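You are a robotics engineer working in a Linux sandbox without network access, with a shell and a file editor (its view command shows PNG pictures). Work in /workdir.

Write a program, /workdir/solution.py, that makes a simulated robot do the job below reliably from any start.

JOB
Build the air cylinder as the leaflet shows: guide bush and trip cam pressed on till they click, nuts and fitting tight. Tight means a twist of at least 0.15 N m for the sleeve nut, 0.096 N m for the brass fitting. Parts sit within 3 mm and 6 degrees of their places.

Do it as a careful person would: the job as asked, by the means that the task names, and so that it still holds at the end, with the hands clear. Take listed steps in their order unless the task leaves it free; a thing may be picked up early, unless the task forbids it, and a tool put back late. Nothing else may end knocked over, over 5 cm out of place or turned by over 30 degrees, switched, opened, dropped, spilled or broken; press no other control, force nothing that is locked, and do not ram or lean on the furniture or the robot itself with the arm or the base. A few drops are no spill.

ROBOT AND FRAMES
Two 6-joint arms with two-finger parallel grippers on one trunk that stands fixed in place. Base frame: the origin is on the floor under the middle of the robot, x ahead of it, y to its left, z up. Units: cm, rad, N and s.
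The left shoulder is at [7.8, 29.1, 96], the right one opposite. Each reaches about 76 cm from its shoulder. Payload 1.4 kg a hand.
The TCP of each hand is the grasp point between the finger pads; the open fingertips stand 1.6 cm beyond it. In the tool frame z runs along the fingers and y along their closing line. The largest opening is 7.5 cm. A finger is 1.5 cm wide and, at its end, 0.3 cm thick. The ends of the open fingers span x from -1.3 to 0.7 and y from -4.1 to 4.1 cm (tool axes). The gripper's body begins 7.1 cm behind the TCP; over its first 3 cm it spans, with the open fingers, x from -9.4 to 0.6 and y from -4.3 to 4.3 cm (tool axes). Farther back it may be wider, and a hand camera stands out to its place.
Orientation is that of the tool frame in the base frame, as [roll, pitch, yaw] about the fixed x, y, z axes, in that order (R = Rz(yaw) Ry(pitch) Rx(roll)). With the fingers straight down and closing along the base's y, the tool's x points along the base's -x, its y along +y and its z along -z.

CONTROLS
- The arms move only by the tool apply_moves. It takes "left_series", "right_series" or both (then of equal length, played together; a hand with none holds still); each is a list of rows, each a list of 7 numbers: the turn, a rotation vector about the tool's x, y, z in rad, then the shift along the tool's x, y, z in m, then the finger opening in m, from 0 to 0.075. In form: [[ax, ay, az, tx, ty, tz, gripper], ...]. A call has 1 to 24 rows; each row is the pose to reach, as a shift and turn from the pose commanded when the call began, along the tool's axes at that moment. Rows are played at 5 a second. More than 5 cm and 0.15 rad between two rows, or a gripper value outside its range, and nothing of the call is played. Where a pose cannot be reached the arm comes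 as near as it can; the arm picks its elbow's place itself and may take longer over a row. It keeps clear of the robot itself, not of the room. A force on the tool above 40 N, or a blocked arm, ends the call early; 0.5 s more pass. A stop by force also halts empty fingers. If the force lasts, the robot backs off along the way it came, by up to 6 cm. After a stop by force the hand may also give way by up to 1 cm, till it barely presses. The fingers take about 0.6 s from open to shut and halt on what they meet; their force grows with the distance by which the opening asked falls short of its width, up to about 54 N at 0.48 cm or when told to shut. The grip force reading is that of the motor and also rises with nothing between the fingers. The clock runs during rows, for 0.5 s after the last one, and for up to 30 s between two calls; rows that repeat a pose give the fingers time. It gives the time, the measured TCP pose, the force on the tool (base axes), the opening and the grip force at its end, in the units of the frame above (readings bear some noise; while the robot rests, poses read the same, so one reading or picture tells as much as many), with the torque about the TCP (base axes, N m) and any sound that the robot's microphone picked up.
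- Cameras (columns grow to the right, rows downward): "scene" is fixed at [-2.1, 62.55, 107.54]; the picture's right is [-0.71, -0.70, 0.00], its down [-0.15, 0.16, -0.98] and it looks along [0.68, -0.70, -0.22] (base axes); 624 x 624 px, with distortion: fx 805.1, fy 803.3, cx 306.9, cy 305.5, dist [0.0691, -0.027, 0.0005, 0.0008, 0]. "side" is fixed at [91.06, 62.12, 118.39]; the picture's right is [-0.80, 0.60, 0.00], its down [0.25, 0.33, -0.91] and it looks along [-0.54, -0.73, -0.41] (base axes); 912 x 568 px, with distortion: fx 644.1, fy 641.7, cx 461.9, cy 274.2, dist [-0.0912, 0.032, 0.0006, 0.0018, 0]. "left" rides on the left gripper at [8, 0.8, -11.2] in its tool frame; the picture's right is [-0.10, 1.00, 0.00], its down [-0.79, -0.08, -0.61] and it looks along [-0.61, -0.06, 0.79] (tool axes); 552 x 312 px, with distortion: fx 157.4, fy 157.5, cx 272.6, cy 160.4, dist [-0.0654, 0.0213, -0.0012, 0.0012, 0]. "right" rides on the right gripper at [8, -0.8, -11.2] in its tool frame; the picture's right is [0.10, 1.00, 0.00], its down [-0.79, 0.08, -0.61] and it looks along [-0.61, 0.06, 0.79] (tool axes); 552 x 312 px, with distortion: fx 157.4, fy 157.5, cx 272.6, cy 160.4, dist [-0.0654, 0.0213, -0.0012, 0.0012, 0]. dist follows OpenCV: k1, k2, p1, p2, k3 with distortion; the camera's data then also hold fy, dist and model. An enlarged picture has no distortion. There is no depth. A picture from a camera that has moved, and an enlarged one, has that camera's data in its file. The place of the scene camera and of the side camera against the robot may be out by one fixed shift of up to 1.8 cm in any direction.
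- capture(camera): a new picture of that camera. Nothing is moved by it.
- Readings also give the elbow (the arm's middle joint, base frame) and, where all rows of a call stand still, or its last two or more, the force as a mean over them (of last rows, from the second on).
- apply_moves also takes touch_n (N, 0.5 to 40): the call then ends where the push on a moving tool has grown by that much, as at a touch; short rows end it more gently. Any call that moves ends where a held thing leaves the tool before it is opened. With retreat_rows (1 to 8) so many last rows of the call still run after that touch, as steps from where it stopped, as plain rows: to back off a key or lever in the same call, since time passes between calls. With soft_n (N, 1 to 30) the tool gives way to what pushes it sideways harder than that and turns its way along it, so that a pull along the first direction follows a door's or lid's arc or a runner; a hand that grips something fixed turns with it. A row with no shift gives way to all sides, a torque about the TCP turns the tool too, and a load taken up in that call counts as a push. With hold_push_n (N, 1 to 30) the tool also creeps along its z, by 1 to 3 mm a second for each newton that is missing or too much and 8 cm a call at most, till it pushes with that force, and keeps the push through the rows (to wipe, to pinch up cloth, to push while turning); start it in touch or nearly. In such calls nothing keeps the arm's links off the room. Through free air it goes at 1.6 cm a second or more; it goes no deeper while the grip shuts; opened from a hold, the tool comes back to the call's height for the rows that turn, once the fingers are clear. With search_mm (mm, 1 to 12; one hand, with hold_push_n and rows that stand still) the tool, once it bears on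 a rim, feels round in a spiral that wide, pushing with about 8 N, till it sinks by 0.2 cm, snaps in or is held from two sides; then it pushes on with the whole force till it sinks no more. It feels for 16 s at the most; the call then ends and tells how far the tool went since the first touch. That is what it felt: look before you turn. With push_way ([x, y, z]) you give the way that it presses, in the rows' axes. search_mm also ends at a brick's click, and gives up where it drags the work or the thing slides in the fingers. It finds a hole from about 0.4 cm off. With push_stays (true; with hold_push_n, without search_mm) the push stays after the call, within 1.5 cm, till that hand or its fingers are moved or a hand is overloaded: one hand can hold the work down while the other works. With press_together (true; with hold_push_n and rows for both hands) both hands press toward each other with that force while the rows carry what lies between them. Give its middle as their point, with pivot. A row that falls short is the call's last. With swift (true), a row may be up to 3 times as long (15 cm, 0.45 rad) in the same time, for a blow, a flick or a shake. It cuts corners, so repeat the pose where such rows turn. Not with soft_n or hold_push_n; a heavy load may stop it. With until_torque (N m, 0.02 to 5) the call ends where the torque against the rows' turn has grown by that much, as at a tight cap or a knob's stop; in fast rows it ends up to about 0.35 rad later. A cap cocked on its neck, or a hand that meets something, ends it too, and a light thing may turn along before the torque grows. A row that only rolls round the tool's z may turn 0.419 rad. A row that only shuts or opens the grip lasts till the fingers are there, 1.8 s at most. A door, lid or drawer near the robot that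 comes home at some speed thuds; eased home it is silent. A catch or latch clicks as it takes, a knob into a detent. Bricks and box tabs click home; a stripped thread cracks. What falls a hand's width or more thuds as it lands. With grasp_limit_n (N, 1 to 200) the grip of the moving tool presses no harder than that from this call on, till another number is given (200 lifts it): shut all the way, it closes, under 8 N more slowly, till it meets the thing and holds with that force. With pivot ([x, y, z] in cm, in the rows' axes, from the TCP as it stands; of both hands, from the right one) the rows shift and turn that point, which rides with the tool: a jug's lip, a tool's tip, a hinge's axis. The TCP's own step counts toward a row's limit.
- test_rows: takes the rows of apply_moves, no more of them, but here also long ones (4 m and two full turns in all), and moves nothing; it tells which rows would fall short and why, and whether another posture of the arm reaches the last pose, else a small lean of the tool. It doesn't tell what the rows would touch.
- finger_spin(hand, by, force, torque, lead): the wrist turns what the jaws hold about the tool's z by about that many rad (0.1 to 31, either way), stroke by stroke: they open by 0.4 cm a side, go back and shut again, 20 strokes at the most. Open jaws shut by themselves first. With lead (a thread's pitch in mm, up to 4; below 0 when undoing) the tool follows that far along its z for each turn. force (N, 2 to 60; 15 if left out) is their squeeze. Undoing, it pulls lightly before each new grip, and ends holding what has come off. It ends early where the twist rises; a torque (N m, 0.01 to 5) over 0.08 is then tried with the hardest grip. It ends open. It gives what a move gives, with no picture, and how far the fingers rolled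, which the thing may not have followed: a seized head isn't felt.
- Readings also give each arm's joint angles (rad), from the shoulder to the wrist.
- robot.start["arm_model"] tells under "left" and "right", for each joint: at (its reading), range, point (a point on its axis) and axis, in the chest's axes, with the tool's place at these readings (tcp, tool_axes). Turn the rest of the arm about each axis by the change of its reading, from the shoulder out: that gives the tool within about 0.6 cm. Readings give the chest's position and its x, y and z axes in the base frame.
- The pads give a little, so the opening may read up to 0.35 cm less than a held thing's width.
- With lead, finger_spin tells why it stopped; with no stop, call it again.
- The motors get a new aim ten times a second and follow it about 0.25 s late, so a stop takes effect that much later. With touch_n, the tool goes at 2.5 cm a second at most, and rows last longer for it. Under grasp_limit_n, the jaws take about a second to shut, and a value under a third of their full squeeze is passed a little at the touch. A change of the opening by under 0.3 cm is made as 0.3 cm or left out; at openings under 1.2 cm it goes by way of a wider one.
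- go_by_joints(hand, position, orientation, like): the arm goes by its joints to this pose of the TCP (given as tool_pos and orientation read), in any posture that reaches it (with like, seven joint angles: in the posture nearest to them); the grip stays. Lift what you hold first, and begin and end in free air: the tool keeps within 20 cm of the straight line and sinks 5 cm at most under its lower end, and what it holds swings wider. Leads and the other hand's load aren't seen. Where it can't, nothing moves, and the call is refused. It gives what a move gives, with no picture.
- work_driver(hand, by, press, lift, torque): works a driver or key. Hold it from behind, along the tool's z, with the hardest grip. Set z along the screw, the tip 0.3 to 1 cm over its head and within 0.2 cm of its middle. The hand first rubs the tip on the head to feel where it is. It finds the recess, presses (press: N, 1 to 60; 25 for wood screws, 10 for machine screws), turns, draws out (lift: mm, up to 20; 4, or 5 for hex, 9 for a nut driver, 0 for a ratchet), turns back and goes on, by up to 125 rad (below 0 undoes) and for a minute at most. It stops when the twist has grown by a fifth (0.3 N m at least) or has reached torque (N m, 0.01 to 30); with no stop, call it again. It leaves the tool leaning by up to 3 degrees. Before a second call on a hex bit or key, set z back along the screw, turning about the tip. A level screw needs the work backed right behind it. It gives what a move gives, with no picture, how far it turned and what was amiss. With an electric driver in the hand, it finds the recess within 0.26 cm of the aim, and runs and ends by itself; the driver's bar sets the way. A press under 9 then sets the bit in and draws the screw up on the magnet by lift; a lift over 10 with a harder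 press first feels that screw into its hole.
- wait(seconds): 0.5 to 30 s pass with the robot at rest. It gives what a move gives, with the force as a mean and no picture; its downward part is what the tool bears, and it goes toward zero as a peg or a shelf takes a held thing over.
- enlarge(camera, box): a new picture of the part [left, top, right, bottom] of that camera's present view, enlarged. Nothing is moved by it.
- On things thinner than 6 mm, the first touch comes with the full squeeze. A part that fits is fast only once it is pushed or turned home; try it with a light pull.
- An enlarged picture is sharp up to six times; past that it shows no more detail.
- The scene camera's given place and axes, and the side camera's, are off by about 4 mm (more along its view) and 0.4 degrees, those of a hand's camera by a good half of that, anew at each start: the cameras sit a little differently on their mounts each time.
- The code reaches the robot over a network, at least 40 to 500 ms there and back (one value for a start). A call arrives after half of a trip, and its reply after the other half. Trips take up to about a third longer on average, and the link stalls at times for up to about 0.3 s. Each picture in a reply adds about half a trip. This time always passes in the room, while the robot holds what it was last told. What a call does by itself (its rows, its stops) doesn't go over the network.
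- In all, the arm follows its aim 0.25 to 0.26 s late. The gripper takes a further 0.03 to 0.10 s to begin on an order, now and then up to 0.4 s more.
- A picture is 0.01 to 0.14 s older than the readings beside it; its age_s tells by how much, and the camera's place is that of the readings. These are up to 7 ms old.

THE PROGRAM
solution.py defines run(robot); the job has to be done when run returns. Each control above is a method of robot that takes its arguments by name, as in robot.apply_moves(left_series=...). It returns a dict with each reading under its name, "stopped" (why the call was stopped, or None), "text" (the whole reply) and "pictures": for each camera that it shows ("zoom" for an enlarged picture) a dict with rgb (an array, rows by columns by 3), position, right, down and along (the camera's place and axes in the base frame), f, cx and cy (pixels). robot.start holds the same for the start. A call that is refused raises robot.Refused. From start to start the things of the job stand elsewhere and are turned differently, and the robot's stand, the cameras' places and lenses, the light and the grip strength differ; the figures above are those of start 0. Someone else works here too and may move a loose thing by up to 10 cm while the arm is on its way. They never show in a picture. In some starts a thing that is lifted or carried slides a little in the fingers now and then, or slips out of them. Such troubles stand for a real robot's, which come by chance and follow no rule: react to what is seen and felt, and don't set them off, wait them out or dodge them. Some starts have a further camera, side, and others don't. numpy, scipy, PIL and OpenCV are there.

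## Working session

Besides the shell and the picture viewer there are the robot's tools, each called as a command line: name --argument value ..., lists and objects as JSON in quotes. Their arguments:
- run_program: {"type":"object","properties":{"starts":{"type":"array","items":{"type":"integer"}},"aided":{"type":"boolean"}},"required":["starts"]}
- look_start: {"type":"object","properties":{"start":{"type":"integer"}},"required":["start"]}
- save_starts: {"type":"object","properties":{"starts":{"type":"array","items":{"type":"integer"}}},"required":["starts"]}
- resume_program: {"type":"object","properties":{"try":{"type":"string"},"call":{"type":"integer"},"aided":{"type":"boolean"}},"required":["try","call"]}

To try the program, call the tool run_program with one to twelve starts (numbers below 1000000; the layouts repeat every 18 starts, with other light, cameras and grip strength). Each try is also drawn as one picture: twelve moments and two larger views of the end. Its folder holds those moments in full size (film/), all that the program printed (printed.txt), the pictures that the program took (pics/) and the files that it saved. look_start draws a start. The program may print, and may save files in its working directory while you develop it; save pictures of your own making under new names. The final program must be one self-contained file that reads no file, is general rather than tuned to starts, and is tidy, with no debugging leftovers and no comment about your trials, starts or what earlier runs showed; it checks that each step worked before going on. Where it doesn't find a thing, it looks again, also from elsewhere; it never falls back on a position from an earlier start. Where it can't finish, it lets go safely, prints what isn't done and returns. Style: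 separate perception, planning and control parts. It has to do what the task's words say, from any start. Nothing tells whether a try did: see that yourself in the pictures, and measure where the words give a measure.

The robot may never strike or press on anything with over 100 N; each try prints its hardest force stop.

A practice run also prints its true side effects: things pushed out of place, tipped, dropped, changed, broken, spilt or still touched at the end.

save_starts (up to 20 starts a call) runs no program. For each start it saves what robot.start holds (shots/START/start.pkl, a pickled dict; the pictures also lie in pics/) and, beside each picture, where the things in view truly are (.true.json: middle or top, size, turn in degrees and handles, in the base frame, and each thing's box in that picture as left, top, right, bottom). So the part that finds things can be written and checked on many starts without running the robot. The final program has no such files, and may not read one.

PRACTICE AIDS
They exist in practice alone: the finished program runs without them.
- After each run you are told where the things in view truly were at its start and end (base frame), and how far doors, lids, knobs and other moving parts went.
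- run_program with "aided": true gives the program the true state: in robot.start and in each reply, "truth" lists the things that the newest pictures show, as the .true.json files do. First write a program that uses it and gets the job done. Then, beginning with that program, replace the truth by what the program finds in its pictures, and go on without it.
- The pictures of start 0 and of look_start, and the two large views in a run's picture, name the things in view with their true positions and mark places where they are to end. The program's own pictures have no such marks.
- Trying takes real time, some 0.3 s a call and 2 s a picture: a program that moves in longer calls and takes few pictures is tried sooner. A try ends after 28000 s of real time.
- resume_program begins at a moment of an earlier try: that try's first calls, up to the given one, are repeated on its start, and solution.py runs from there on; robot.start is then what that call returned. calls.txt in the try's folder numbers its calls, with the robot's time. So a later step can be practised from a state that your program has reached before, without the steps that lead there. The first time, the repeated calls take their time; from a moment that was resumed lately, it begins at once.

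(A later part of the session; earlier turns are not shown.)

```bash
cd /workdir && cat src/00_head.py src/10_geometry.py src/20_kit.py src/25_parts.py
```

```text
"""Builds the tie-rod air cylinder of the leaflet.

Lengths are in cm and angles in rad. Unless a name says otherwise, poses are 4 x 4 matrices in
the kit frame: its origin is on the mat under the cylinder's axis, z points up, and the air
port lies toward -y.
"""
import collections
import contextlib
import copy
import functools
import itertools

import cv2
import numpy as np
from scipy.ndimage import gaussian_filter1d
from scipy.sparse.csgraph import dijkstra
from scipy.spatial import ConvexHull
from scipy.spatial.transform import Rotation


# =============================================================================================
# Geometry
# =============================================================================================

X_AXIS, Y_AXIS, Z_AXIS = np.eye(3)
FLIP = np.diag([1.0, -1, -1, 1])


def norm(v):
    return float(np.sqrt(np.dot(v, v)))


def unit(v):
    v = np.asarray(v, float)
    return v / (np.linalg.norm(v, axis=-1, keepdims=True) + 1e-12)


def cross_matrix(v):
    return np.array([[0, -v[2], v[1]], [v[2], 0, -v[0]], [-v[1], v[0], 0]])


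def cross(a, b):
    return cross_matrix(a) @ b


def rotation(vector):
    """Rotation matrix of a rotation vector."""
    return cv2.Rodrigues(np.asarray(vector, float))[0]


def rotation_vector(matrix):
    return Rotation.from_matrix(matrix).as_rotvec()


def angle_between(a, b):
    return float(np.arctan2(norm(cross(a, b)), np.dot(a, b)))


def swing(a, b):
    """The least rotation that takes direction a to direction b."""
    axis = cross(a, b)
    if norm(axis) < 1e-9:
        axis = cross(a, X_AXIS if abs(a[0]) < 0.9 else Y_AXIS)
    return rotation(unit(axis) * angle_between(a, b))


def heading(azimuth):
    return np.array([np.cos(azimuth), np.sin(azimuth), 0.0])


def frame(position=(0, 0, 0), axes=None):
    pose = np.eye(4)
    pose[:3, 3] = position
    if axes is not None:
        pose[:3, :3] = axes
    return pose


def inverse(pose):
    return frame(-pose[:3, :3].T @ pose[:3, 3], pose[:3, :3].T)


def transform(pose, points):
    return np.asarray(points, float) @ pose[:3, :3].T + pose[:3, 3]


def shifted(pose, shift):
    return frame(pose[:3, 3] + shift, pose[:3, :3])


def turned(pose, matrix, about):
    return frame(about + matrix @ (pose[:3, 3] - about), matrix @ pose[:3, :3])


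def moved(pose, motion):
    """A pose after a shift (motion[:3]) and a turn about its own origin (motion[3:])."""
    return frame(pose[:3, 3] + motion[:3], rotation(motion[3:]) @ pose[:3, :3])


def difference(pose, origin):
    """The motion that takes origin to pose."""
    return np.r_[pose[:3, 3] - origin[:3, 3], rotation_vector(pose[:3, :3] @ origin[:3, :3].T)]


def line_of_poses(start, goal, step, turn_step):
    """Poses from start (left out) to goal, at most step and turn_step apart."""
    motion = difference(goal, start)
    count = max(1, int(np.ceil(max(norm(motion[:3]) / step, norm(motion[3:]) / turn_step))))
    return [moved(start, motion * i / count) for i in range(1, count + 1)]


def circle_points(radius, count):
    angles = (np.arange(count) + 0.5) * 2 * np.pi / count
    return radius * np.stack([np.cos(angles), np.sin(angles), np.zeros(count)], 1)


def grid(xs, ys, zs=(0,)):
    return np.array(list(itertools.product(xs, ys, zs)), float)


def cloud(points):
    """Points as columns of four numbers, for fast tests against planes."""
    return np.c_[points, np.ones(len(points))].T.astype(np.float32)


def placed(pose, clouds):
    return [(pose.astype(np.float32) @ centres, radius) for centres, radius in clouds]


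class Hull:
    """A convex solid."""

    def __init__(self, corners):
        hull = ConvexHull(corners)
        self.corners = hull.points[hull.vertices]
        self.triangles = hull.points[hull.simplices]
        planes = hull.equations[np.unique(hull.equations.round(4) + 0.0, axis=0, return_index=True)[1]]
        self.normals, self.offsets = planes[:, :3], planes[:, 3]
        self.centre = (self.corners.min(0) + self.corners.max(0)) / 2
        self.radius = float(np.linalg.norm(self.corners - self.centre, axis=1).max())

    def distance(self, points):
        """Signed distance of points: exact over the faces, a little short round the edges."""
        return (points @ self.normals.T + self.offsets).max(-1)

    def hides(self, points, eye, slack):
        """Which points the solid, shrunk by slack, hides from the eye."""
        at_eye = self.normals @ eye + self.offsets + slack
        nearness = -(self.normals / np.where(np.abs(at_eye) < 1e-9, 1e-9, at_eye)[:, None]) @ (points - eye).T
        return nearness[at_eye > 0].min(0, initial=np.inf) > nearness[at_eye <= 0].max(0, initial=1.0)


class Shape:
    """A rigid body made of convex solids, with the edges that a camera sees on it."""

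    def __init__(self):
        self.hulls, self.rims, self.walls, self.lines = [], [], [], []
        self.balls = np.zeros((0, 4))

    def add_hull(self, corners):
        hull = Hull(np.array(corners, float))
        self.hulls.append(hull)
        self.balls = np.vstack([self.balls, [*hull.centre, hull.radius]])
        return self

    def add_box(self, xs, ys, zs, edges=True, bevel=0.0):
        """A box; bevel cuts its top edges."""
        def square(z, inset):
            (x0, x1), (y0, y1) = (xs[0] + inset, xs[1] - inset), (ys[0] + inset, ys[1] - inset)
            return [(x0, y0, z), (x1, y0, z), (x1, y1, z), (x0, y1, z)]
        levels = [square(zs[0], 0), square(zs[1] - bevel, 0)] + ([square(zs[1], bevel)] if bevel else [])
        self.add_hull(sum(levels, []))
        if edges:
            self.lines += [(level[i], level[i - 1]) for level in levels for i in range(4)]
            self.lines += list(zip(levels[0], levels[1]))
        return self

    def add_round(self, profile, at=(0, 0), edges=True, sides=16):
        """A convex solid of revolution about z, from (radius, height) pairs going upward."""
        self.add_hull(np.vstack([circle_points(r, sides) + [*at, z] for r, z in profile]))
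        if edges:
            self.add_rims(profile, at)
            self.walls += [(*at, *low, *high) for low, high in zip(profile, profile[1:])
                           if high[1] - low[1] > 0.25]
        return self

    def add_limb(self, start, end, radius):
        """A rod with blunt ends."""
        ball = radius * unit([way for way in itertools.product((-1, 0, 1), repeat=3) if np.count_nonzero(way) % 2])
        return self.add_hull(np.vstack([start + 1.1 * ball, end + 1.1 * ball]))

    def add_rims(self, rims, at=(0, 0)):
        self.rims += [(*at, r, z) for r, z in rims]
        return self

    def edge_points(self, eye, spacing):
        """Points and tangents along the edges and along the outline seen from the eye."""
        points, tangents = [np.zeros((0, 3))], [np.zeros((0, 3))]
        for x, y, r, z in self.rims:
            ring = circle_points(1.0, max(12, int(2 * np.pi * r / spacing)))
            points.append(ring * r + [x, y, z])
            tangents.append(ring[:, [1, 0, 2]] * [-1, 1, 0])
        lines = list(self.lines)
        for x, y, r0, z0, r1, z1 in self.walls:
            way = eye - [x, y, z0]
            cosine = (r0 + (r1 - r0) / (z1 - z0) * way[2]) / (np.hypot(way[0], way[1]) + 1e-9)
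            if abs(cosine) < 1:
                for side in (-1, 1):
                    out = heading(np.arctan2(way[1], way[0]) + side * np.arccos(cosine))
                    lines.append((out * r0 + [x, y, z0], out * r1 + [x, y, z1]))
        for a, b in lines:
            a, way = np.asarray(a, float), np.subtract(b, a, dtype=float)
            count = max(2, int(norm(way) / spacing))
            points.append(a + way * ((np.arange(count) + 0.5) / count)[:, None])
            tangents.append(np.tile(unit(way), (count, 1)))
        return np.vstack(points), np.vstack(tangents)

    def skin(self, spacing):
        """Points spread over the surface, with those that stand out farthest among them."""
        points = []
        for a, b, c in np.vstack([hull.triangles for hull in self.hulls]):
            count = int(2 * max(norm(b - a), norm(c - a)) / spacing) + 1
            u, v = np.triu_indices(count + 1)
            points.append(a + np.outer(u, b - a) / count + np.outer(count - v, c - a) / count)
        points = np.vstack(points)
        points = points[np.argsort(-np.linalg.norm(points - points.mean(0), axis=1))]
        return points[np.unique(np.floor(points / spacing + 0.31), axis=0, return_index=True)[1]]

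    def distance(self, points):
        return np.min([hull.distance(points) for hull in self.hulls], 0)

    def hulls_between(self, eye, centre, radius):
        """The solids that may stand between the eye and a ball."""
        ways, line = self.balls[:, :3] - eye, centre - eye
        gaps = ways - np.clip(ways @ line / (line @ line + 1e-9), 0, 1)[:, None] * line
        return [self.hulls[i] for i in np.flatnonzero((gaps * gaps).sum(1) < (self.balls[:, 3] + radius) ** 2)]


class Silhouette(Shape):
    """A body of which only the outline is to be seen."""

    def edge_points(self, eye, spacing):
        points, tangents = super().edge_points(eye, spacing)
        outline = self.distance(points + 0.5 * unit(points - eye)) > -0.03
        return points[outline], tangents[outline]


def hidden_by(bodies, points, eye, slack=0.012):
    """Which points any of the bodies, given as (shape, pose) and shrunk by slack, hides from the eye."""
    hidden = np.zeros(len(points), bool)
    if not len(points):
        return hidden
    low, high = points.min(0), points.max(0)
    centre, radius = (low + high) / 2, norm(high - low) / 2 + abs(slack)
    for shape, pose in bodies:
        axes, origin = pose[:3, :3], pose[:3, 3]
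        own_eye = (eye - origin) @ axes
        hulls = shape.hulls_between(own_eye, (centre - origin) @ axes, radius)
        if hulls:
            own = (points - origin) @ axes
            rays = unit(own - own_eye)
            for hull in hulls:
                way = hull.centre - own_eye
                near = np.flatnonzero((way @ way - (rays @ way) ** 2 < (hull.radius + abs(slack)) ** 2) & ~hidden)
                if len(near):
                    hidden[near] = hull.hides(own[near], own_eye, slack)
    return hidden

# =============================================================================================
# The kit: dimensions of the mat, the fixture and the parts
# =============================================================================================

MAT_X, MAT_Y, TABLE_Z, TABLE_FRONT = (-20.0, 13.0), (-28.0, 28.0), -0.8, -23.8
WASHER_PEGS, PEG_TOP = [(-12.5, y) for y in (7.8, 2.6, -2.6, -7.8)], 0.9
BUSH_HOLDER, FITTING_HOLDER = (-13.5, 22.5), (1.5, -15.0)
PRINTED_CIRCLES = ([(7, 22.5, 2.145), (5, 15, 1.475), (-2.5, 22.5, 2.47), (*BUSH_HOLDER, 1.42),
                    (-14, 15, 1.872), (*FITTING_HOLDER, 1.365), (1.5, -22, 1.475)]
                   + [(x, y, 1.365) for x in (-6.5, -13.5) for y in (-15, -22)]
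                   + [(x, y, 1.075) for x, y in WASHER_PEGS])
PRINTED_SQUARE, PRINT_Z, PRINT_WIDTH = (-5.0, 15.0, 3.172), 0.02, 0.11
TIE_RODS = [(x, y) for x in (2.2, -2.2) for y in (2.2, -2.2)]
PLATE, TIE_ROD_TOP, BLOCK_TOP, RECESS_FLOOR = (4.7, 9.1, 1.42), 14.7, 3.8, 3.2
PORT, PORT_TOP = (0.0, -6.4), 3.14


def printed_pattern():
    pattern = Shape()
    pattern.rims = [(x, y, r, PRINT_Z) for x, y, r in PRINTED_CIRCLES]
    x, y, half = PRINTED_SQUARE
    corners = [(x + a * half, y + b * half, PRINT_Z) for a, b in ((-1, -1), (1, -1), (1, 1), (-1, 1))]
    pattern.lines = [(corners[i], corners[i - 1]) for i in range(4)]
    return pattern


def fixture_shape():
    """The base with its tie rods, and the pegs and holders that stand on the mat."""
    shape = Shape().add_box((-4.7, 4.7), (-9.1, 9.1), (0, 1.42), edges=False)
    shape.add_box((-2.9, 2.9), (-2.9, 2.9), (1.42, BLOCK_TOP), bevel=0.1).add_rims([(2.39, BLOCK_TOP)])
    shape.add_box((-1.4, 1.4), (-7.8, -2.9), (1.42, PORT_TOP)).add_rims([(0.56, PORT_TOP)], PORT)
    for at in TIE_RODS:
        shape.add_round([(0.29, BLOCK_TOP), (0.29, TIE_ROD_TOP - 0.14), (0.17, TIE_ROD_TOP)], at, sides=10)
    for x, y in itertools.product((-1, 1), repeat=2):
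        shape.add_box(sorted((3.4 * x, 5.7 * x)), sorted((7.9 * y, 10.1 * y)), (0, 1.0), edges=False)
    for at in WASHER_PEGS:
        shape.add_round([(0.56, 0), (0.56, PEG_TOP)], at, sides=10)
        shape.add_round([(0.29, PEG_TOP), (0.29, 1.55)], at, edges=False, sides=6)
    shape.add_round([(1.15, 0), (1.15, 1.0)], BUSH_HOLDER)
    shape.add_round([(1.05, 0), (1.05, 0.75)], FITTING_HOLDER)
    return shape


def tray_shape():
    """The tray with its heap of cloths; the origin is at the middle of the wall that faces the mat."""
    tray = Shape().add_box((-22.6, 22.6), (0, 30), (TABLE_Z, 5.2), edges=False)
    tray.add_hull([(x, y, 5.2) for x in (-22, 22) for y in (2.5, 29)] + [(x, y, 15) for x in (-18, 18) for y in (10, 25)])
    tray.lines = [((-20, y, 5.2), (20, y, 5.2)) for y in (0, 30)] + [((x, 3, 5.2), (x, 27, 5.2)) for x in (-22.6, 22.6)]
    return tray


def leaflet_shape():
    """The leaflet on its stand; the origin is at the middle of its lower edge."""
    corners = [(0, -21, -0.5), (0, 21, -0.5), (14.5, 21, 25.7), (14.5, -21, 25.7)]
    leaflet = Shape().add_hull(corners + [(x, y, TABLE_Z) for x in (0, 17) for y in (-21, 21)])
    leaflet.lines = [(corners[i], corners[i - 1]) for i in range(4)]
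    return leaflet


PATTERN, FIXTURE, TRAY, LEAFLET = printed_pattern(), fixture_shape(), tray_shape(), leaflet_shape()
MAT = Shape().add_box(MAT_X, MAT_Y, (TABLE_Z, 0))
TABLE = Shape().add_box((TABLE_FRONT, 45), (-65, 68), (-4, TABLE_Z), edges=False)
SHIRTS = Shape().add_box((-22, 15), (-61, -30), (TABLE_Z, 3.6), edges=False)
TRUNK = Shape().add_box((-7, 16.3), (-43, 43), (79.4, 85.7)).add_box((-6, 5), (-5, 5), (85.7, 170), edges=False)


GREY, HARDEST = np.array([0.38, 0.19, 0.42]), 200


class Kind:
    """One sort of part, as it sits in the cylinder: z points up and the origin is at half its height.

    tint holds the ranges of its colour, as tint_of gives it. solids are profiles of (radius, height
    over the foot), and rims are further circles to be seen on it. band (low, high, width) is where
    it is gripped, with a force of squeeze, and knob is a narrower end that will do as well. rests
    are the tilts from upright at which it lies still on a flat top. A reversible part fits either
    way up.
    """

    SPINS = np.radians(np.arange(0, 360, 15))

    def __init__(self, name, tint, solids, rims, band, rests, squeeze=HARDEST, reversible=False, plate=None,
                 knob=None, slender=False, clarity=0.55, leans=np.arange(-180, 180, 10), body=Shape):
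        self.name, self.tint, self.rests = name, np.array(tint, np.float32), rests
        self.squeeze, self.reversible, self.round, self.clarity = squeeze, reversible, plate is None, clarity
        self.grey = bool(((self.tint[:, 0] < GREY) & (GREY < self.tint[:, 1] + 0.1)).all())
        self.height = solids[-1][-1][1]
        half = self.height / 2
        self.foot, self.band, self.width = -half * Z_AXIS, (band[0] - half, band[1] - half), band[2]
        self.knob = knob and (knob[0] - half, knob[1] - half, knob[2])
        self.leans = np.radians(leans)
        self.spins = self.SPINS if self.round else self.SPINS[::6]
        self.shape = body().add_rims([(r, z - half) for r, z in rims])
        for profile in solids:
            self.shape.add_round([(r, z - half) for r, z in profile])
        if plate:
            self.shape.add_box((-self.width / 2, self.width / 2), (-self.width / 2, self.width / 2),
                               (-half, plate - half), bevel=0.1)
            for at in TIE_RODS:
                self.shape.add_rims([(0.41, plate - half), (0.35, -half)], at)
        self.corners = np.vstack([hull.corners for hull in self.shape.hulls])
        self.radius = float(np.linalg.norm(self.corners, axis=1).max())
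        self.clouds = [(cloud(self.shape.skin(0.35)), 0.0)]
        self.heart, self.bulk = np.zeros(3), self.shape
        if slender:
            self.heart, self.bulk = Z_AXIS * (0.6 - half), Shape()
            for profile in solids[:2]:
                self.bulk.add_round([(r, z - 0.6) for r, z in profile])
        probes = np.random.default_rng(0).uniform(-1, 1, (6000, 3)) * (np.abs(self.corners).max(0) + 1.2)
        depth = self.bulk.distance(probes)
        self.core = probes[depth < -0.1][:60] + self.heart
        self.shell = probes[(depth > 0.5) & (depth < 1.1)][:60] + self.heart

    def crown(self, pose):
        """Points round the top of a part that is at a pose."""
        corners = transform(pose, self.corners)
        return corners[corners[:, 2] > corners[:, 2].max() - 0.35]

    def standing(self, x, y, foot):
        return frame((x, y, foot + self.height / 2))


UPRIGHT, FLAT, INVERTED = 0.0, np.pi / 2, np.pi
ANY, BRASS = (-9, 9), ((0.15, 0.75), (-9, -0.3), (-9, 9))
RING = Kind("buffer ring", ((0.74, 1.4), (-1.6, -0.3), ANY), [[(1.5, 0), (1.6, 0.1), (1.6, 0.9), (1.5, 1.0)]],
            [(0.75, 1.0), (0.75, 0)], (0.1, 0.9, 3.2), (UPRIGHT,), 5, reversible=True,
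            leans=np.arange(-90, 90, 2.5))
BARREL = Kind("barrel", ((0.08, 0.33), (0.11, 0.28), (-0.45, 0.45)), [[(2.2, 0), (2.2, 8.4)]],
              [(1.97, 8.4), (1.97, 0)], (0.1, 8.3, 4.4), (UPRIGHT, FLAT), 15, reversible=True, clarity=0.41)
PISTON = Kind("piston", ((0.08, 0.44), (0.11, 0.26), ANY),
              [[(1.85, 0), (1.85, 0.3), (1.85, 0.9), (1.85, 1.2)], [(0.825, 1.2), (0.825, 1.7)],
               [(0.58, 1.7), (0.58, 12.22), (0.4, 12.4)]], [], (4.0, 12.2, 1.16), (UPRIGHT, FLAT + 0.115),
              slender=True)
SPRING = Kind("spring", ((0.6, 9), (-0.15, 0.3), ANY), [[(1.17, 0), (1.17, 5.8)]], [], (0.05, 5.75, 2.4),
              (UPRIGHT, FLAT), 20, reversible=True, body=Silhouette)
CAP = Kind("front cap", ((-0.5, 0.1), (0.45, 1.0), ANY), [[(1.3, 2.0), (1.3, 3.2)]], [(0.93, 3.2), (0.83, 0)],
           (0, 1.9, 5.8), (UPRIGHT, FLAT), plate=2.0, knob=(2.0, 3.2, 2.6))
BUSH = Kind("guide bush", BRASS, [[(0.78, 0), (0.78, 1.0)], [(1.15, 1.0), (1.15, 1.9)]], [(0.65, 1.9), (0.65, 0)],
            (1.0, 1.9, 2.3), (UPRIGHT, FLAT, INVERTED), knob=(0, 1.0, 1.56))
WASHER = Kind("washer", ((0.3, 0.45), (0.12, 0.24), (0.4, 9)), [[(0.8, 0), (0.8, 0.4)]], [(0.36, 0.4), (0.36, 0)],
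              (0, 0.4, 1.6), (UPRIGHT,), reversible=True, clarity=0.6)
NUT = Kind("sleeve nut", ((0.13, 0.46), (0.05, 0.28), (-9, -0.3)), [[(0.7, 0), (0.7, 1.8)], [(1.1, 1.8), (1.1, 3.0)]],
           [(0.43, 0), (0.33, 3.0)], (1.8, 3.0, 2.2), (UPRIGHT, FLAT, INVERTED), knob=(0, 1.8, 1.4))
CAM = Kind("trip cam", ((0.44, 0.66), (-9, -0.55), (-0.3, 9)), [[(1.2, 0), (1.2, 1.6), (0.7, 2.4)]], [(0.75, 0)],
           (0, 1.6, 2.4), (UPRIGHT, FLAT))
FITTING = Kind("brass fitting", BRASS, [[(0.45, 0), (0.45, 0.7)], [(0.9, 0.7), (0.9, 2.3)], [(0.75, 2.3), (0.75, 3.0)],
                                        [(0.7, 3.0), (0.7, 3.3)]], [], (0.7, 2.3, 1.8), (UPRIGHT, FLAT, INVERTED))
```

```bash
cd /workdir && cat src/27_hand.py src/28_job.py src/30_vision.py src/35_fitting.py
```

```text
# The hand in its tool frame. A finger's section is (z, back x, front x, inner y, outer y), with y
# counted outward from the pad.
FINGER_SECTIONS = [(1.6, -0.6, 0.49, 0.0, 0.29), (0.0, -2.03, 0.5, 0.01, 0.57), (-1.12, -3.04, 0.5, 0.09, 0.77),
                   (-2.3, -4.09, 0.5, 0.15, 1.26), (-3.7, -5.9, 0.55, 0.22, 2.0), (-4.9, -9.3, 0.6, 0.28, 2.65),
                   (-6.7, -9.3, 0.6, 0.3, 2.7)]
FINGERTIP, FULL_OPENING = 1.6, 7.5


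def finger_shape(side):
    """A finger, with the edges that make its outline for the hand's own camera."""
    finger = Shape()
    levels = [[(back, side * inner, z), (front, side * outer, z), (front, side * inner, z), (back, side * outer, z)]
              for z, back, front, inner, outer in FINGER_SECTIONS]
    for low, high in zip(levels, levels[1:]):
        finger.add_hull(low + high)
    finger.lines = [(low[i], high[i]) for low, high in zip(levels[:3], levels[1:]) for i in (0, 1)]
    finger.lines += [(levels[0][2], levels[0][0]), (levels[0][2], levels[0][1])]
    return finger


def palm_shape():
    palm = Shape().add_box((-9.4, 0.6), (-4.3, 4.3), (-8.4, -6.2), edges=False)
    palm.add_box((-9.3, -7.0), (-1.5, 1.5), (-10.8, -8.4), edges=False)
    return palm.add_round([(2.9, -19.2), (2.9, -8.4)], (-4.4, 0), edges=False, sides=10)


def camera_arm_shape(offset):
    """The hand's camera on its stalk, offset along the closing line."""
    stalk = Shape().add_box((-1.5, 7.5), sorted((-0.5 * offset, 1.7 * offset)), (-12.9, -11.7), edges=False)
    return stalk.add_hull([(x, offset + y, z) for y in (-1.3, 1.3)
                           for x, z in ((8.1, -13.8), (10.3, -12.2), (9.1, -10.4), (7.0, -11.9))])


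FINGERS, PALM = {side: finger_shape(side) for side in (-1, 1)}, palm_shape()


def finger_bodies(pose, opening):
    return [(finger, pose @ frame((0, side * opening / 2, 0))) for side, finger in FINGERS.items()]


class Place:
    """Where a part belongs in the cylinder.

    foot is the height of its lower end there. On its way down that end first meets something at the
    height mouth (a part of the kind guide, or the fixture), and below caught it can no longer miss.
    Let go from up to drop higher, it comes to rest travel above its place; from there it is screwed
    to a twist (N m) or else pressed till it clicks. slack is how far off it may be seen: sideways,
    in height and in tilt.
    """

    def __init__(self, kind, at, foot, mouth, guide=None, caught=None, drop=0.0, travel=0.0, twist=None,
                 slack=(0.25, 0.2, 0.1)):
        self.kind, self.mouth, self.guide = kind, mouth, guide
        self.drop, self.travel, self.twist = drop, travel, twist
        self.pose, self.rest = kind.standing(*at, foot), kind.standing(*at, foot + travel)
        self.depth = mouth - foot - travel
        self.caught = self.depth - (min(0.35, self.depth / 2) if caught is None else mouth - caught)
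        self.slack = np.array(slack)

    def misfit(self, pose):
        """How far a pose is from those in which the part rests or sits here, in units of the slack."""
        shift = pose[:3, 3] - self.pose[:3, 3]
        tilt = np.arccos(np.clip(abs(pose[2, 2]) if self.kind.reversible else pose[2, 2], -1, 1))
        return max(np.array([norm(shift[:2]), max(shift[2] - self.travel, -shift[2]), tilt]) / self.slack)


AXIS, BARREL_TOP, CAP_TOP, PISTON_TOP, PITCH = (0.0, 0.0), 11.6, 13.2, 16.6, 0.1
PLACES = [Place(RING, AXIS, RECESS_FLOOR, BLOCK_TOP, drop=3.6),
          Place(BARREL, AXIS, RECESS_FLOOR, BLOCK_TOP, drop=2.9, slack=(0.3, 0.25, 0.06)),
          Place(PISTON, AXIS, 4.2, BARREL_TOP, guide=BARREL, slack=(0.45, 0.3, 0.07)),
          Place(SPRING, AXIS, 5.7, PISTON_TOP, guide=PISTON, caught=5.95, drop=3.6, slack=(0.9, 0.8, 0.4)),
          Place(CAP, AXIS, 11.2, PISTON_TOP, caught=TIE_ROD_TOP - 0.4, drop=0.3, slack=(0.25, 0.25, 0.06)),
          Place(BUSH, AXIS, 13.42, PISTON_TOP, guide=PISTON, travel=0.1, slack=(0.25, 0.3, 0.12)),
          *[Place(WASHER, at, CAP_TOP, TIE_ROD_TOP, drop=0.6, slack=(0.25, 0.25, 0.2)) for at in TIE_RODS],
          *[Place(NUT, at, 13.57, TIE_ROD_TOP, travel=0.63, twist=0.15, slack=(0.3, 0.22, 0.14)) for at in TIE_RODS],
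          Place(CAM, AXIS, 15.6, PISTON_TOP, guide=BUSH, travel=0.1, slack=(0.3, 0.3, 0.12)),
          Place(FITTING, PORT, 2.5, PORT_TOP, travel=0.3, twist=0.096, slack=(0.3, 0.22, 0.14))]

# =============================================================================================
# Perception: cameras, and the fit of a model's edges to pictures
# =============================================================================================

def camera_pose(picture):
    """The pose in the base frame that the robot gives for a picture's camera."""
    u, _, vt = np.linalg.svd(np.array([picture["right"], picture["down"], picture["along"]], float).T)
    return frame(picture["position"], u @ vt)


class View:
    """A picture, the pose of its camera, and the robot's bodies that may stand in its way."""

    def __init__(self, camera, picture, pose, blockers=()):
        self.camera, self.pose, self.blockers = camera, pose, list(blockers)
        self.rgb = np.ascontiguousarray(picture["rgb"][..., :3])
        self.focal = np.array([picture["f"], picture.get("fy", picture["f"])], float)
        self.centre = np.array([picture["cx"], picture["cy"]], float) - 0.5
        self.distortion = np.array(picture.get("dist", np.zeros(5)), float)
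        self.size = np.array(self.rgb.shape[1::-1])
        self.tone = 16 * np.sqrt(self.rgb.astype(np.float32) + 4)

    @property
    def eye(self):
        return self.pose[:3, 3]

    def project(self, points):
        """Pixels of points; what is behind the camera or far to its side lands outside the picture."""
        local = (np.asarray(points, float) - self.eye) @ self.pose[:3, :3]
        depth = np.maximum(local[..., 2], 1e-3)
        x, y = local[..., 0] / depth, local[..., 1] / depth
        if self.distortion.any():
            k1, k2, p1, p2, k3 = self.distortion
            r2 = np.minimum(x * x + y * y, 1.6 * np.sum((self.size / 2 / self.focal) ** 2))
            radial = 1 + r2 * (k1 + r2 * (k2 + r2 * k3))
            x, y = np.clip(x, -9, 9), np.clip(y, -9, 9)
            x, y = (x * radial + 2 * p1 * x * y + p2 * (r2 + 2 * x * x),
                    y * radial + 2 * p2 * x * y + p1 * (r2 + 2 * y * y))
        pixels = np.stack([x, y], -1) * self.focal + self.centre
        return np.where(local[..., 2:] > 0.5, np.clip(pixels, -9e3, 9e3), -9e3)

    def rays(self, pixels):
        """Directions in which pixels look."""
        flat = (np.asarray(pixels, float).reshape(-1, 1, 2) - self.centre) / self.focal
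        if self.distortion.any():
            flat = cv2.undistortPoints(flat, np.eye(3), self.distortion)
        return unit(np.c_[flat[:, 0], np.ones(len(flat))] @ self.pose[:3, :3].T)

    def shows(self, pixels, border=0):
        return ((pixels >= border) & (pixels <= self.size - 1 - border)).all(-1)

    def scale_at(self, point):
        """Pixels per cm at a point."""
        return self.focal[0] / max(3.0, (point - self.eye) @ self.pose[:3, 2])


def sample(image, pixels):
    """Bilinear samples of an image at a 2-D array of pixels."""
    pixels = np.asarray(pixels, np.float32)
    return cv2.remap(image, pixels[..., 0], pixels[..., 1], cv2.INTER_LINEAR, borderMode=cv2.BORDER_REPLICATE)


def visible_edges(view, shape, pose, occluders, spacing):
    """Points and tangents of those edges of a body that the view shows."""
    eye = transform(inverse(pose), view.eye)
    local, tangents = shape.edge_points(eye, spacing)
    points = transform(pose, local)
    keep = np.flatnonzero(view.shows(view.project(points), 3))
    keep = keep[~hidden_by([(shape, pose), *occluders], points[keep], view.eye)]
    keep = keep[~hidden_by(view.blockers, points[keep], view.eye, -0.06)]
    return points[keep], tangents[keep] @ pose[:3, :3].T


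class Marks:
    """What a picture shows across the expected edges of a model.

    For each model point: the offsets (pixels along the edge's normal) and strengths of the
    clearest steps or white lines near it, and how its own offset changes as the point moves.
    """

    CANDIDATES, STEP = 4, 0.5

    def __init__(self, view, points, tangents, reach, line_width=None, weight=1.0):
        pixels = view.project(points)
        along = unit(view.project(points + 0.01 * tangents) - pixels)
        across = along[:, ::-1] * [-1, 1]
        slopes = [((view.project(points + 0.01 * axis) - pixels) * across).sum(1) / 0.01 for axis in np.eye(3)]
        self.points, self.slopes, self.reach, self.weight = points, np.stack(slopes, 1), reach, weight
        blur = 0.8 if line_width is None else float(np.clip(0.35 * line_width, 0.8, 3.0))
        offsets = np.arange(-reach - 3 * blur, reach + 3 * blur + 0.01, self.STEP)
        grid = pixels[:, None] + across[:, None] * offsets[None, :, None]
        profiles = sum(sample(view.tone, grid + slide * along[:, None]) for slide in (-1.3, 0, 1.3)) / 3
        if line_width is None:
            slope = gaussian_filter1d(profiles, blur / self.STEP, axis=1, order=1) / self.STEP
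            response = np.sqrt((slope ** 2).mean(2))
        else:
            bend = gaussian_filter1d(profiles[..., 0], blur / self.STEP, axis=1, order=2)
            response = -bend * (blur / self.STEP) ** 2
        left, middle, right = response[:, :-2], response[:, 1:-1], response[:, 2:]
        peaks = np.where((middle > left) & (middle >= right) & (np.abs(offsets[1:-1]) <= reach)
                         & view.shows(grid[:, 1:-1], 2), np.maximum(middle, 0), 0)
        places = offsets[1:-1] + self.STEP * 0.5 * (left - right) / np.minimum(left - 2 * middle + right, -1e-6)
        best = np.argsort(-peaks, axis=1)[:, :self.CANDIDATES]
        heights = np.take_along_axis(peaks, best, 1)
        self.offsets = np.clip(np.take_along_axis(places, best, 1), -2 * reach, 2 * reach)
        self.strengths = heights ** 2 / (heights ** 2 + 3.0 ** 2 + (0.3 * heights[:, :1]) ** 2)

    def jacobian(self, about):
        """Change of the offsets as the points shift and turn about a place."""
        return np.c_[self.slopes, np.cross(self.points - about, self.slopes)]


class Fit:
    """A fitted pose, its covariance, and how many of the expected edge points were found."""

    def __init__(self, pose, covariance, expected, found):
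        self.pose, self.covariance, self.expected, self.found = pose, covariance, expected, found
        self.share = found / max(expected, 1)

    def spread_at(self, point):
        """Standard deviation of a point that rides with the pose, in its worst direction."""
        lever = np.c_[np.eye(3), -cross_matrix(point - self.pose[:3, 3])]
        return float(np.sqrt(np.linalg.eigvalsh(lever @ self.covariance @ lever.T)[-1]))


def stiffness(shift, turn, axes=None):
    """Information matrix of a pose known to within these spreads along and about the given axes."""
    axes = np.kron(np.eye(2), np.eye(3) if axes is None else axes)
    return axes @ np.diag(1 / np.r_[np.ones(3) * shift, np.ones(3) * turn] ** 2) @ axes.T


def narrowing(first, last):
    """Tolerances that close in from first to last."""
    count = max(2, int(np.log(max(first, last) / last) / np.log(1.7)) + 2)
    return tuple(np.geomspace(max(first, last), last, count))


def align(pose, find_marks, tolerances, prior_information, prior=None, sign=1):
    """Moves a pose until the model's edges lie on those of the pictures.

    find_marks(pose, tolerance) gives the Marks for a pose. With sign -1 the pose is that of the
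    camera and the model stands still.
    """
    prior = pose if prior is None else prior
    information, expected, found = prior_information, 0, 0.0
    for tolerance in tolerances:
        marks = find_marks(pose, tolerance)
        if not marks:
            break
        jacobian = sign * np.vstack([m.jacobian(pose[:3, 3]) for m in marks])
        offsets, strengths = np.vstack([m.offsets for m in marks]), np.vstack([m.strengths for m in marks])
        reach = np.concatenate([np.full(len(m.points), m.reach) for m in marks])
        trust = np.concatenate([np.full(len(m.points), m.weight) for m in marks])
        pull = prior_information @ difference(prior, pose)
        motion = np.zeros(6)
        for share in (0.6, 0.6, 0.45, 0.45, 0.33, 0.33, 0.25, 0.25):
            width = np.maximum(share * reach, 0.7)
            match = strengths * np.exp(-0.5 * ((offsets - (jacobian @ motion)[:, None]) / width[:, None]) ** 2)
            total = match.sum(1)
            target = (match * offsets).sum(1) / (total + 1e-9)
            weight = trust * total / (total + 0.25) / (1.0 + width ** 2)
            information = prior_information + jacobian.T @ (jacobian * weight[:, None])
            motion = np.linalg.solve(information, pull + jacobian.T @ (weight * target))
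        pose = moved(pose, motion)
        expected, found = float(trust.sum()), float(trust @ match.max(1))
    return Fit(pose, np.linalg.inv(information), expected, found)


def body_marks(view, shape, pose, occluders, tolerance, weight=1.0, line_width=None, pixel_spacing=4):
    """Marks of one body in one view, as a list; tolerance is how far off it may be, in cm."""
    scale = view.scale_at(pose[:3, 3])
    points, tangents = visible_edges(view, shape, pose, occluders, np.clip(pixel_spacing / scale, 0.06, 0.6))
    if len(points) < 4:
        return []
    scale = view.scale_at(np.median(points, 0))
    return [Marks(view, points, tangents, float(np.clip(tolerance * scale, 1.6, 24)),
                  line_width and line_width * scale, weight)]


def fit_camera(views, pose, prior_information, tolerances, landmarks=(), carried=(), occluders=()):
    """Finds the pose of the camera that took the views.

    landmarks are further bodies of known pose, occluders only hide things, and carried bodies
    (posed in the camera's frame) ride with the camera.
    """
    standing = list(views[0].blockers)

    def set_pose(candidate):
        for view in views:
            view.pose, view.blockers = candidate, standing + [(shape, candidate @ place) for shape, place in carried]

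    def find_marks(candidate, tolerance):
        set_pose(candidate)
        fixed, marks = [(FIXTURE, np.eye(4)), *landmarks], []
        for view in views:
            marks += body_marks(view, PATTERN, np.eye(4), [*fixed, *occluders], tolerance, 1.0, PRINT_WIDTH)
            if tolerance > 0.25:
                marks += body_marks(view, MAT, np.eye(4), [*fixed, *occluders], tolerance, 0.5)
            for body in fixed:
                marks += body_marks(view, *body, [b for b in [*fixed, *occluders] if b is not body], tolerance, 0.5)
        return marks

    fit = align(pose, find_marks, tolerances, prior_information, sign=-1)
    for view in views:
        view.blockers = standing
    return fit


def fit_mount(pictures, openings, mount):
    """Finds the pose of a hand's camera in the tool frame from its pictures of the fingers."""
    def find_marks(candidate, tolerance):
        return [marks for picture, opening in zip(pictures, openings) for finger in finger_bodies(np.eye(4), opening)
                for marks in body_marks(View("hand", picture, candidate), *finger, [], tolerance)]

    fits = [align(moved(mount, np.r_[mount[:3, :3] @ shift, 0, 0, 0]), find_marks, (0.5, 0.35, 0.2, 0.1, 0.05, 0.05),
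                  stiffness((0.2, 0.2, 0.35), 0.004, mount[:3, :3]), mount, -1)
            for shift in ((0, 0, 0), (0.3, 0, 0), (-0.3, 0, 0), (0, 0.3, 0), (0, -0.3, 0))]
    return max(fits, key=lambda fit: fit.share)


def mat_likeness(view):
    """A blurred picture of how green each pixel is, from 0 to 1."""
    red, green, blue = np.log(cv2.GaussianBlur(view.rgb.astype(np.float32), (0, 0), 1.0) + 8).transpose(2, 0, 1)
    greenness = np.minimum((green - red) / 0.25, (green - blue) / 0.06)
    return cv2.GaussianBlur(np.clip(greenness - 0.3, 0, 1).astype(np.float32), (0, 0), 1.5)


def find_kit(views):
    """Roughly where the kit frame's origin is, from views posed in the base frame."""
    xs, ys = np.meshgrid(np.arange(0.0, 100), np.arange(-60.0, 60), indexing="ij")
    around_x, around_y = np.meshgrid(np.arange(-25, 26), np.arange(-33, 34), indexing="ij")
    on_mat = (around_x >= MAT_X[0]) & (around_x <= MAT_X[1]) & (around_y >= MAT_Y[0]) & (around_y <= MAT_Y[1])
    votes = np.where(on_mat, 1, -1.5).astype(np.float32)
    likenesses, best = [mat_likeness(view) for view in views], (-np.inf, None)
    for z in np.arange(62.0, 88):
        pixels = [view.project(np.stack([xs, ys, np.full(xs.shape, z)], -1)) for view in views]
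        seen = np.array([sample(likeness, at) * view.shows(at) for view, likeness, at in zip(views, likenesses, pixels)])
        scores = cv2.filter2D(seen.sum(0) ** 1.5, -1, votes, borderType=cv2.BORDER_CONSTANT)
        at = np.unravel_index(scores.argmax(), scores.shape)
        if scores[at] > best[0]:
            best = scores[at], np.array([xs[at], ys[at], z])
    return best[1]


def aim_at_mat(view, span):
    """Turns the view's camera by up to span about each axis so that the mat's outline is matched."""
    xs, ys = np.meshgrid(np.arange(MAT_X[0] - 3.2, MAT_X[1] + 4, 1.6), np.arange(MAT_Y[0] - 3.2, MAT_Y[1] + 4, 1.6))
    points = np.c_[xs.ravel(), ys.ravel(), np.zeros(xs.size)] + [0.5, 0.5, 0]
    on_mat = MAT.hulls[0].distance(points - [0, 0, 0.4]) < 0
    on_plate = (np.abs(points[:, 0]) < 4.7) & (np.abs(points[:, 1]) < 9.1)
    votes = np.where(on_mat & ~on_plate, 1.0, -1.5)
    points[on_plate, 2] = 1.4
    likeness, best = mat_likeness(view), view.pose
    for step, count in ((span / 5, 5), (span / 15, 2)):
        steps = np.arange(-count, count + 1) * step
        poses, scores = [best @ frame(axes=rotation(turn)) for turn in itertools.product(steps, repeat=3)], []
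        for view.pose in poses:
            pixels = view.project(points)
            scores.append((sample(likeness, pixels[None])[0] * view.shows(pixels)) @ votes)
        best = poses[int(np.argmax(scores))]
    return best


# =============================================================================================
# Perception: the parts
# =============================================================================================

def views_of(views, point, radius, occluders):
    """Of each group of views from one place the one that shows a ball best, the sharpest first.

    Their blockers are all the bodies that may hide some of the ball.
    """
    best = {}
    for view in views:
        scale, pixel = view.scale_at(point), view.project(point)
        margin = min(pixel.min(), (view.size - 1 - pixel).min()) / scale
        merit = scale * np.clip(0.5 + 0.5 * margin / radius, 0, 1) ** 2
        if margin > -0.3 * radius and merit > best.get(tuple(view.eye), (0, None))[0]:
            best[tuple(view.eye)] = merit, copy.copy(view)
    for _, view in best.values():
        view.blockers = [(shape, pose) for shape, pose in [*view.blockers, *occluders]
                         if shape.hulls_between(*transform(inverse(pose), [view.eye, point]), radius + 1)]
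    return [view for _, view in sorted(best.values(), key=lambda entry: -entry[0])]


def fill_coils(view, pose):
    """Makes a view show the red coils of a spring as one solid, since only that has a steady outline."""
    red, green, blue = np.log(cv2.GaussianBlur(view.rgb.astype(np.float32), (0, 0), 0.7) + 12).transpose(2, 0, 1)
    redness = np.clip(red - green + np.minimum(blue - green, 0.1), 0, 0.35)
    low, high = view.project(transform(pose, np.outer((-0.6, 0.6), Z_AXIS)))
    reach = np.clip((high - low) / 2, -60, 60).round().astype(int)
    stroke = cv2.line(np.zeros(2 * np.abs(reach[::-1]) + 1, np.uint8), np.abs(reach) - reach, np.abs(reach) + reach, 1)
    view.tone = np.dstack([250 * cv2.morphologyEx(redness, cv2.MORPH_CLOSE, stroke)] * 3)


def views_for(kind, views, pose, occluders):
    """The views to fit a part of a kind to, when it is about at a pose. The spring shows through the barrel."""
    occluders = [body for body in occluders if kind is not SPRING or body[0] is not BARREL.shape]
    views = views_of(views, pose[:3, 3], kind.radius, occluders)
    for view in views if kind is SPRING else ():
        fill_coils(view, pose)
    return views


def fit_part(shape, pose, views, tolerances, information, prior=None, pixel_spacing=4):
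    """Fits a part's edges to the views. information is that of the prior pose, or else of pose."""
    def find_marks(candidate, tolerance):
        return [marks for view in views
                for marks in body_marks(view, shape, candidate, [], tolerance, pixel_spacing=pixel_spacing)]

    return align(pose, find_marks, tolerances, information, prior)


def refit(kind, pose, views, occluders, shift, turn, axes=None):
    """Finds a part that should be at a pose, to within these spreads along and about the given axes.

    Gives the Fit and its merit, which is about 1 where the edges are as clear as usual, and 0 where
    so little of the part is in sight that anything might pass for it.
    """
    def merit(fit):
        return fit.share / kind.clarity * min(1, fit.expected / 60)

    views, information = views_for(kind, views, pose, occluders), stiffness(shift, turn, axes)
    tolerances = narrowing(min(0.6, 1.5 * np.max(shift) + 0.5 * np.max(turn) * kind.radius), 0.05)
    best = fit_part(kind.shape, pose, views, tolerances, information)
    scatter, random = np.linalg.cholesky(np.linalg.inv(information)), np.random.default_rng(0)
    for _ in range(10):
        if merit(best) > 0.95:
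            break
        start = moved(pose, 1.5 * scatter @ random.normal(size=6))
        best = max(best, fit_part(kind.shape, start, views, tolerances, information, pose), key=merit)
    trace_fit(kind, best, views)
    in_sight = any(len(visible_edges(view, kind.shape, best.pose, [], 0.1)[0]) > 40 for view in views)
    return best, merit(best) * in_sight


def likeliest(kind, poses, views, occluders, shift, turn):
    """Refits a part to poses, the most probable first, till one is plainly right. Gives a pose and its merit."""
    found = []
    for pose in poses:
        fit, merit = refit(kind, pose, views, occluders, shift, turn)
        if not found or merit > found[-1][1] + 0.08:
            found.append((fit.pose, merit))
        if merit > 0.88:
            break
    return found[-1]
```

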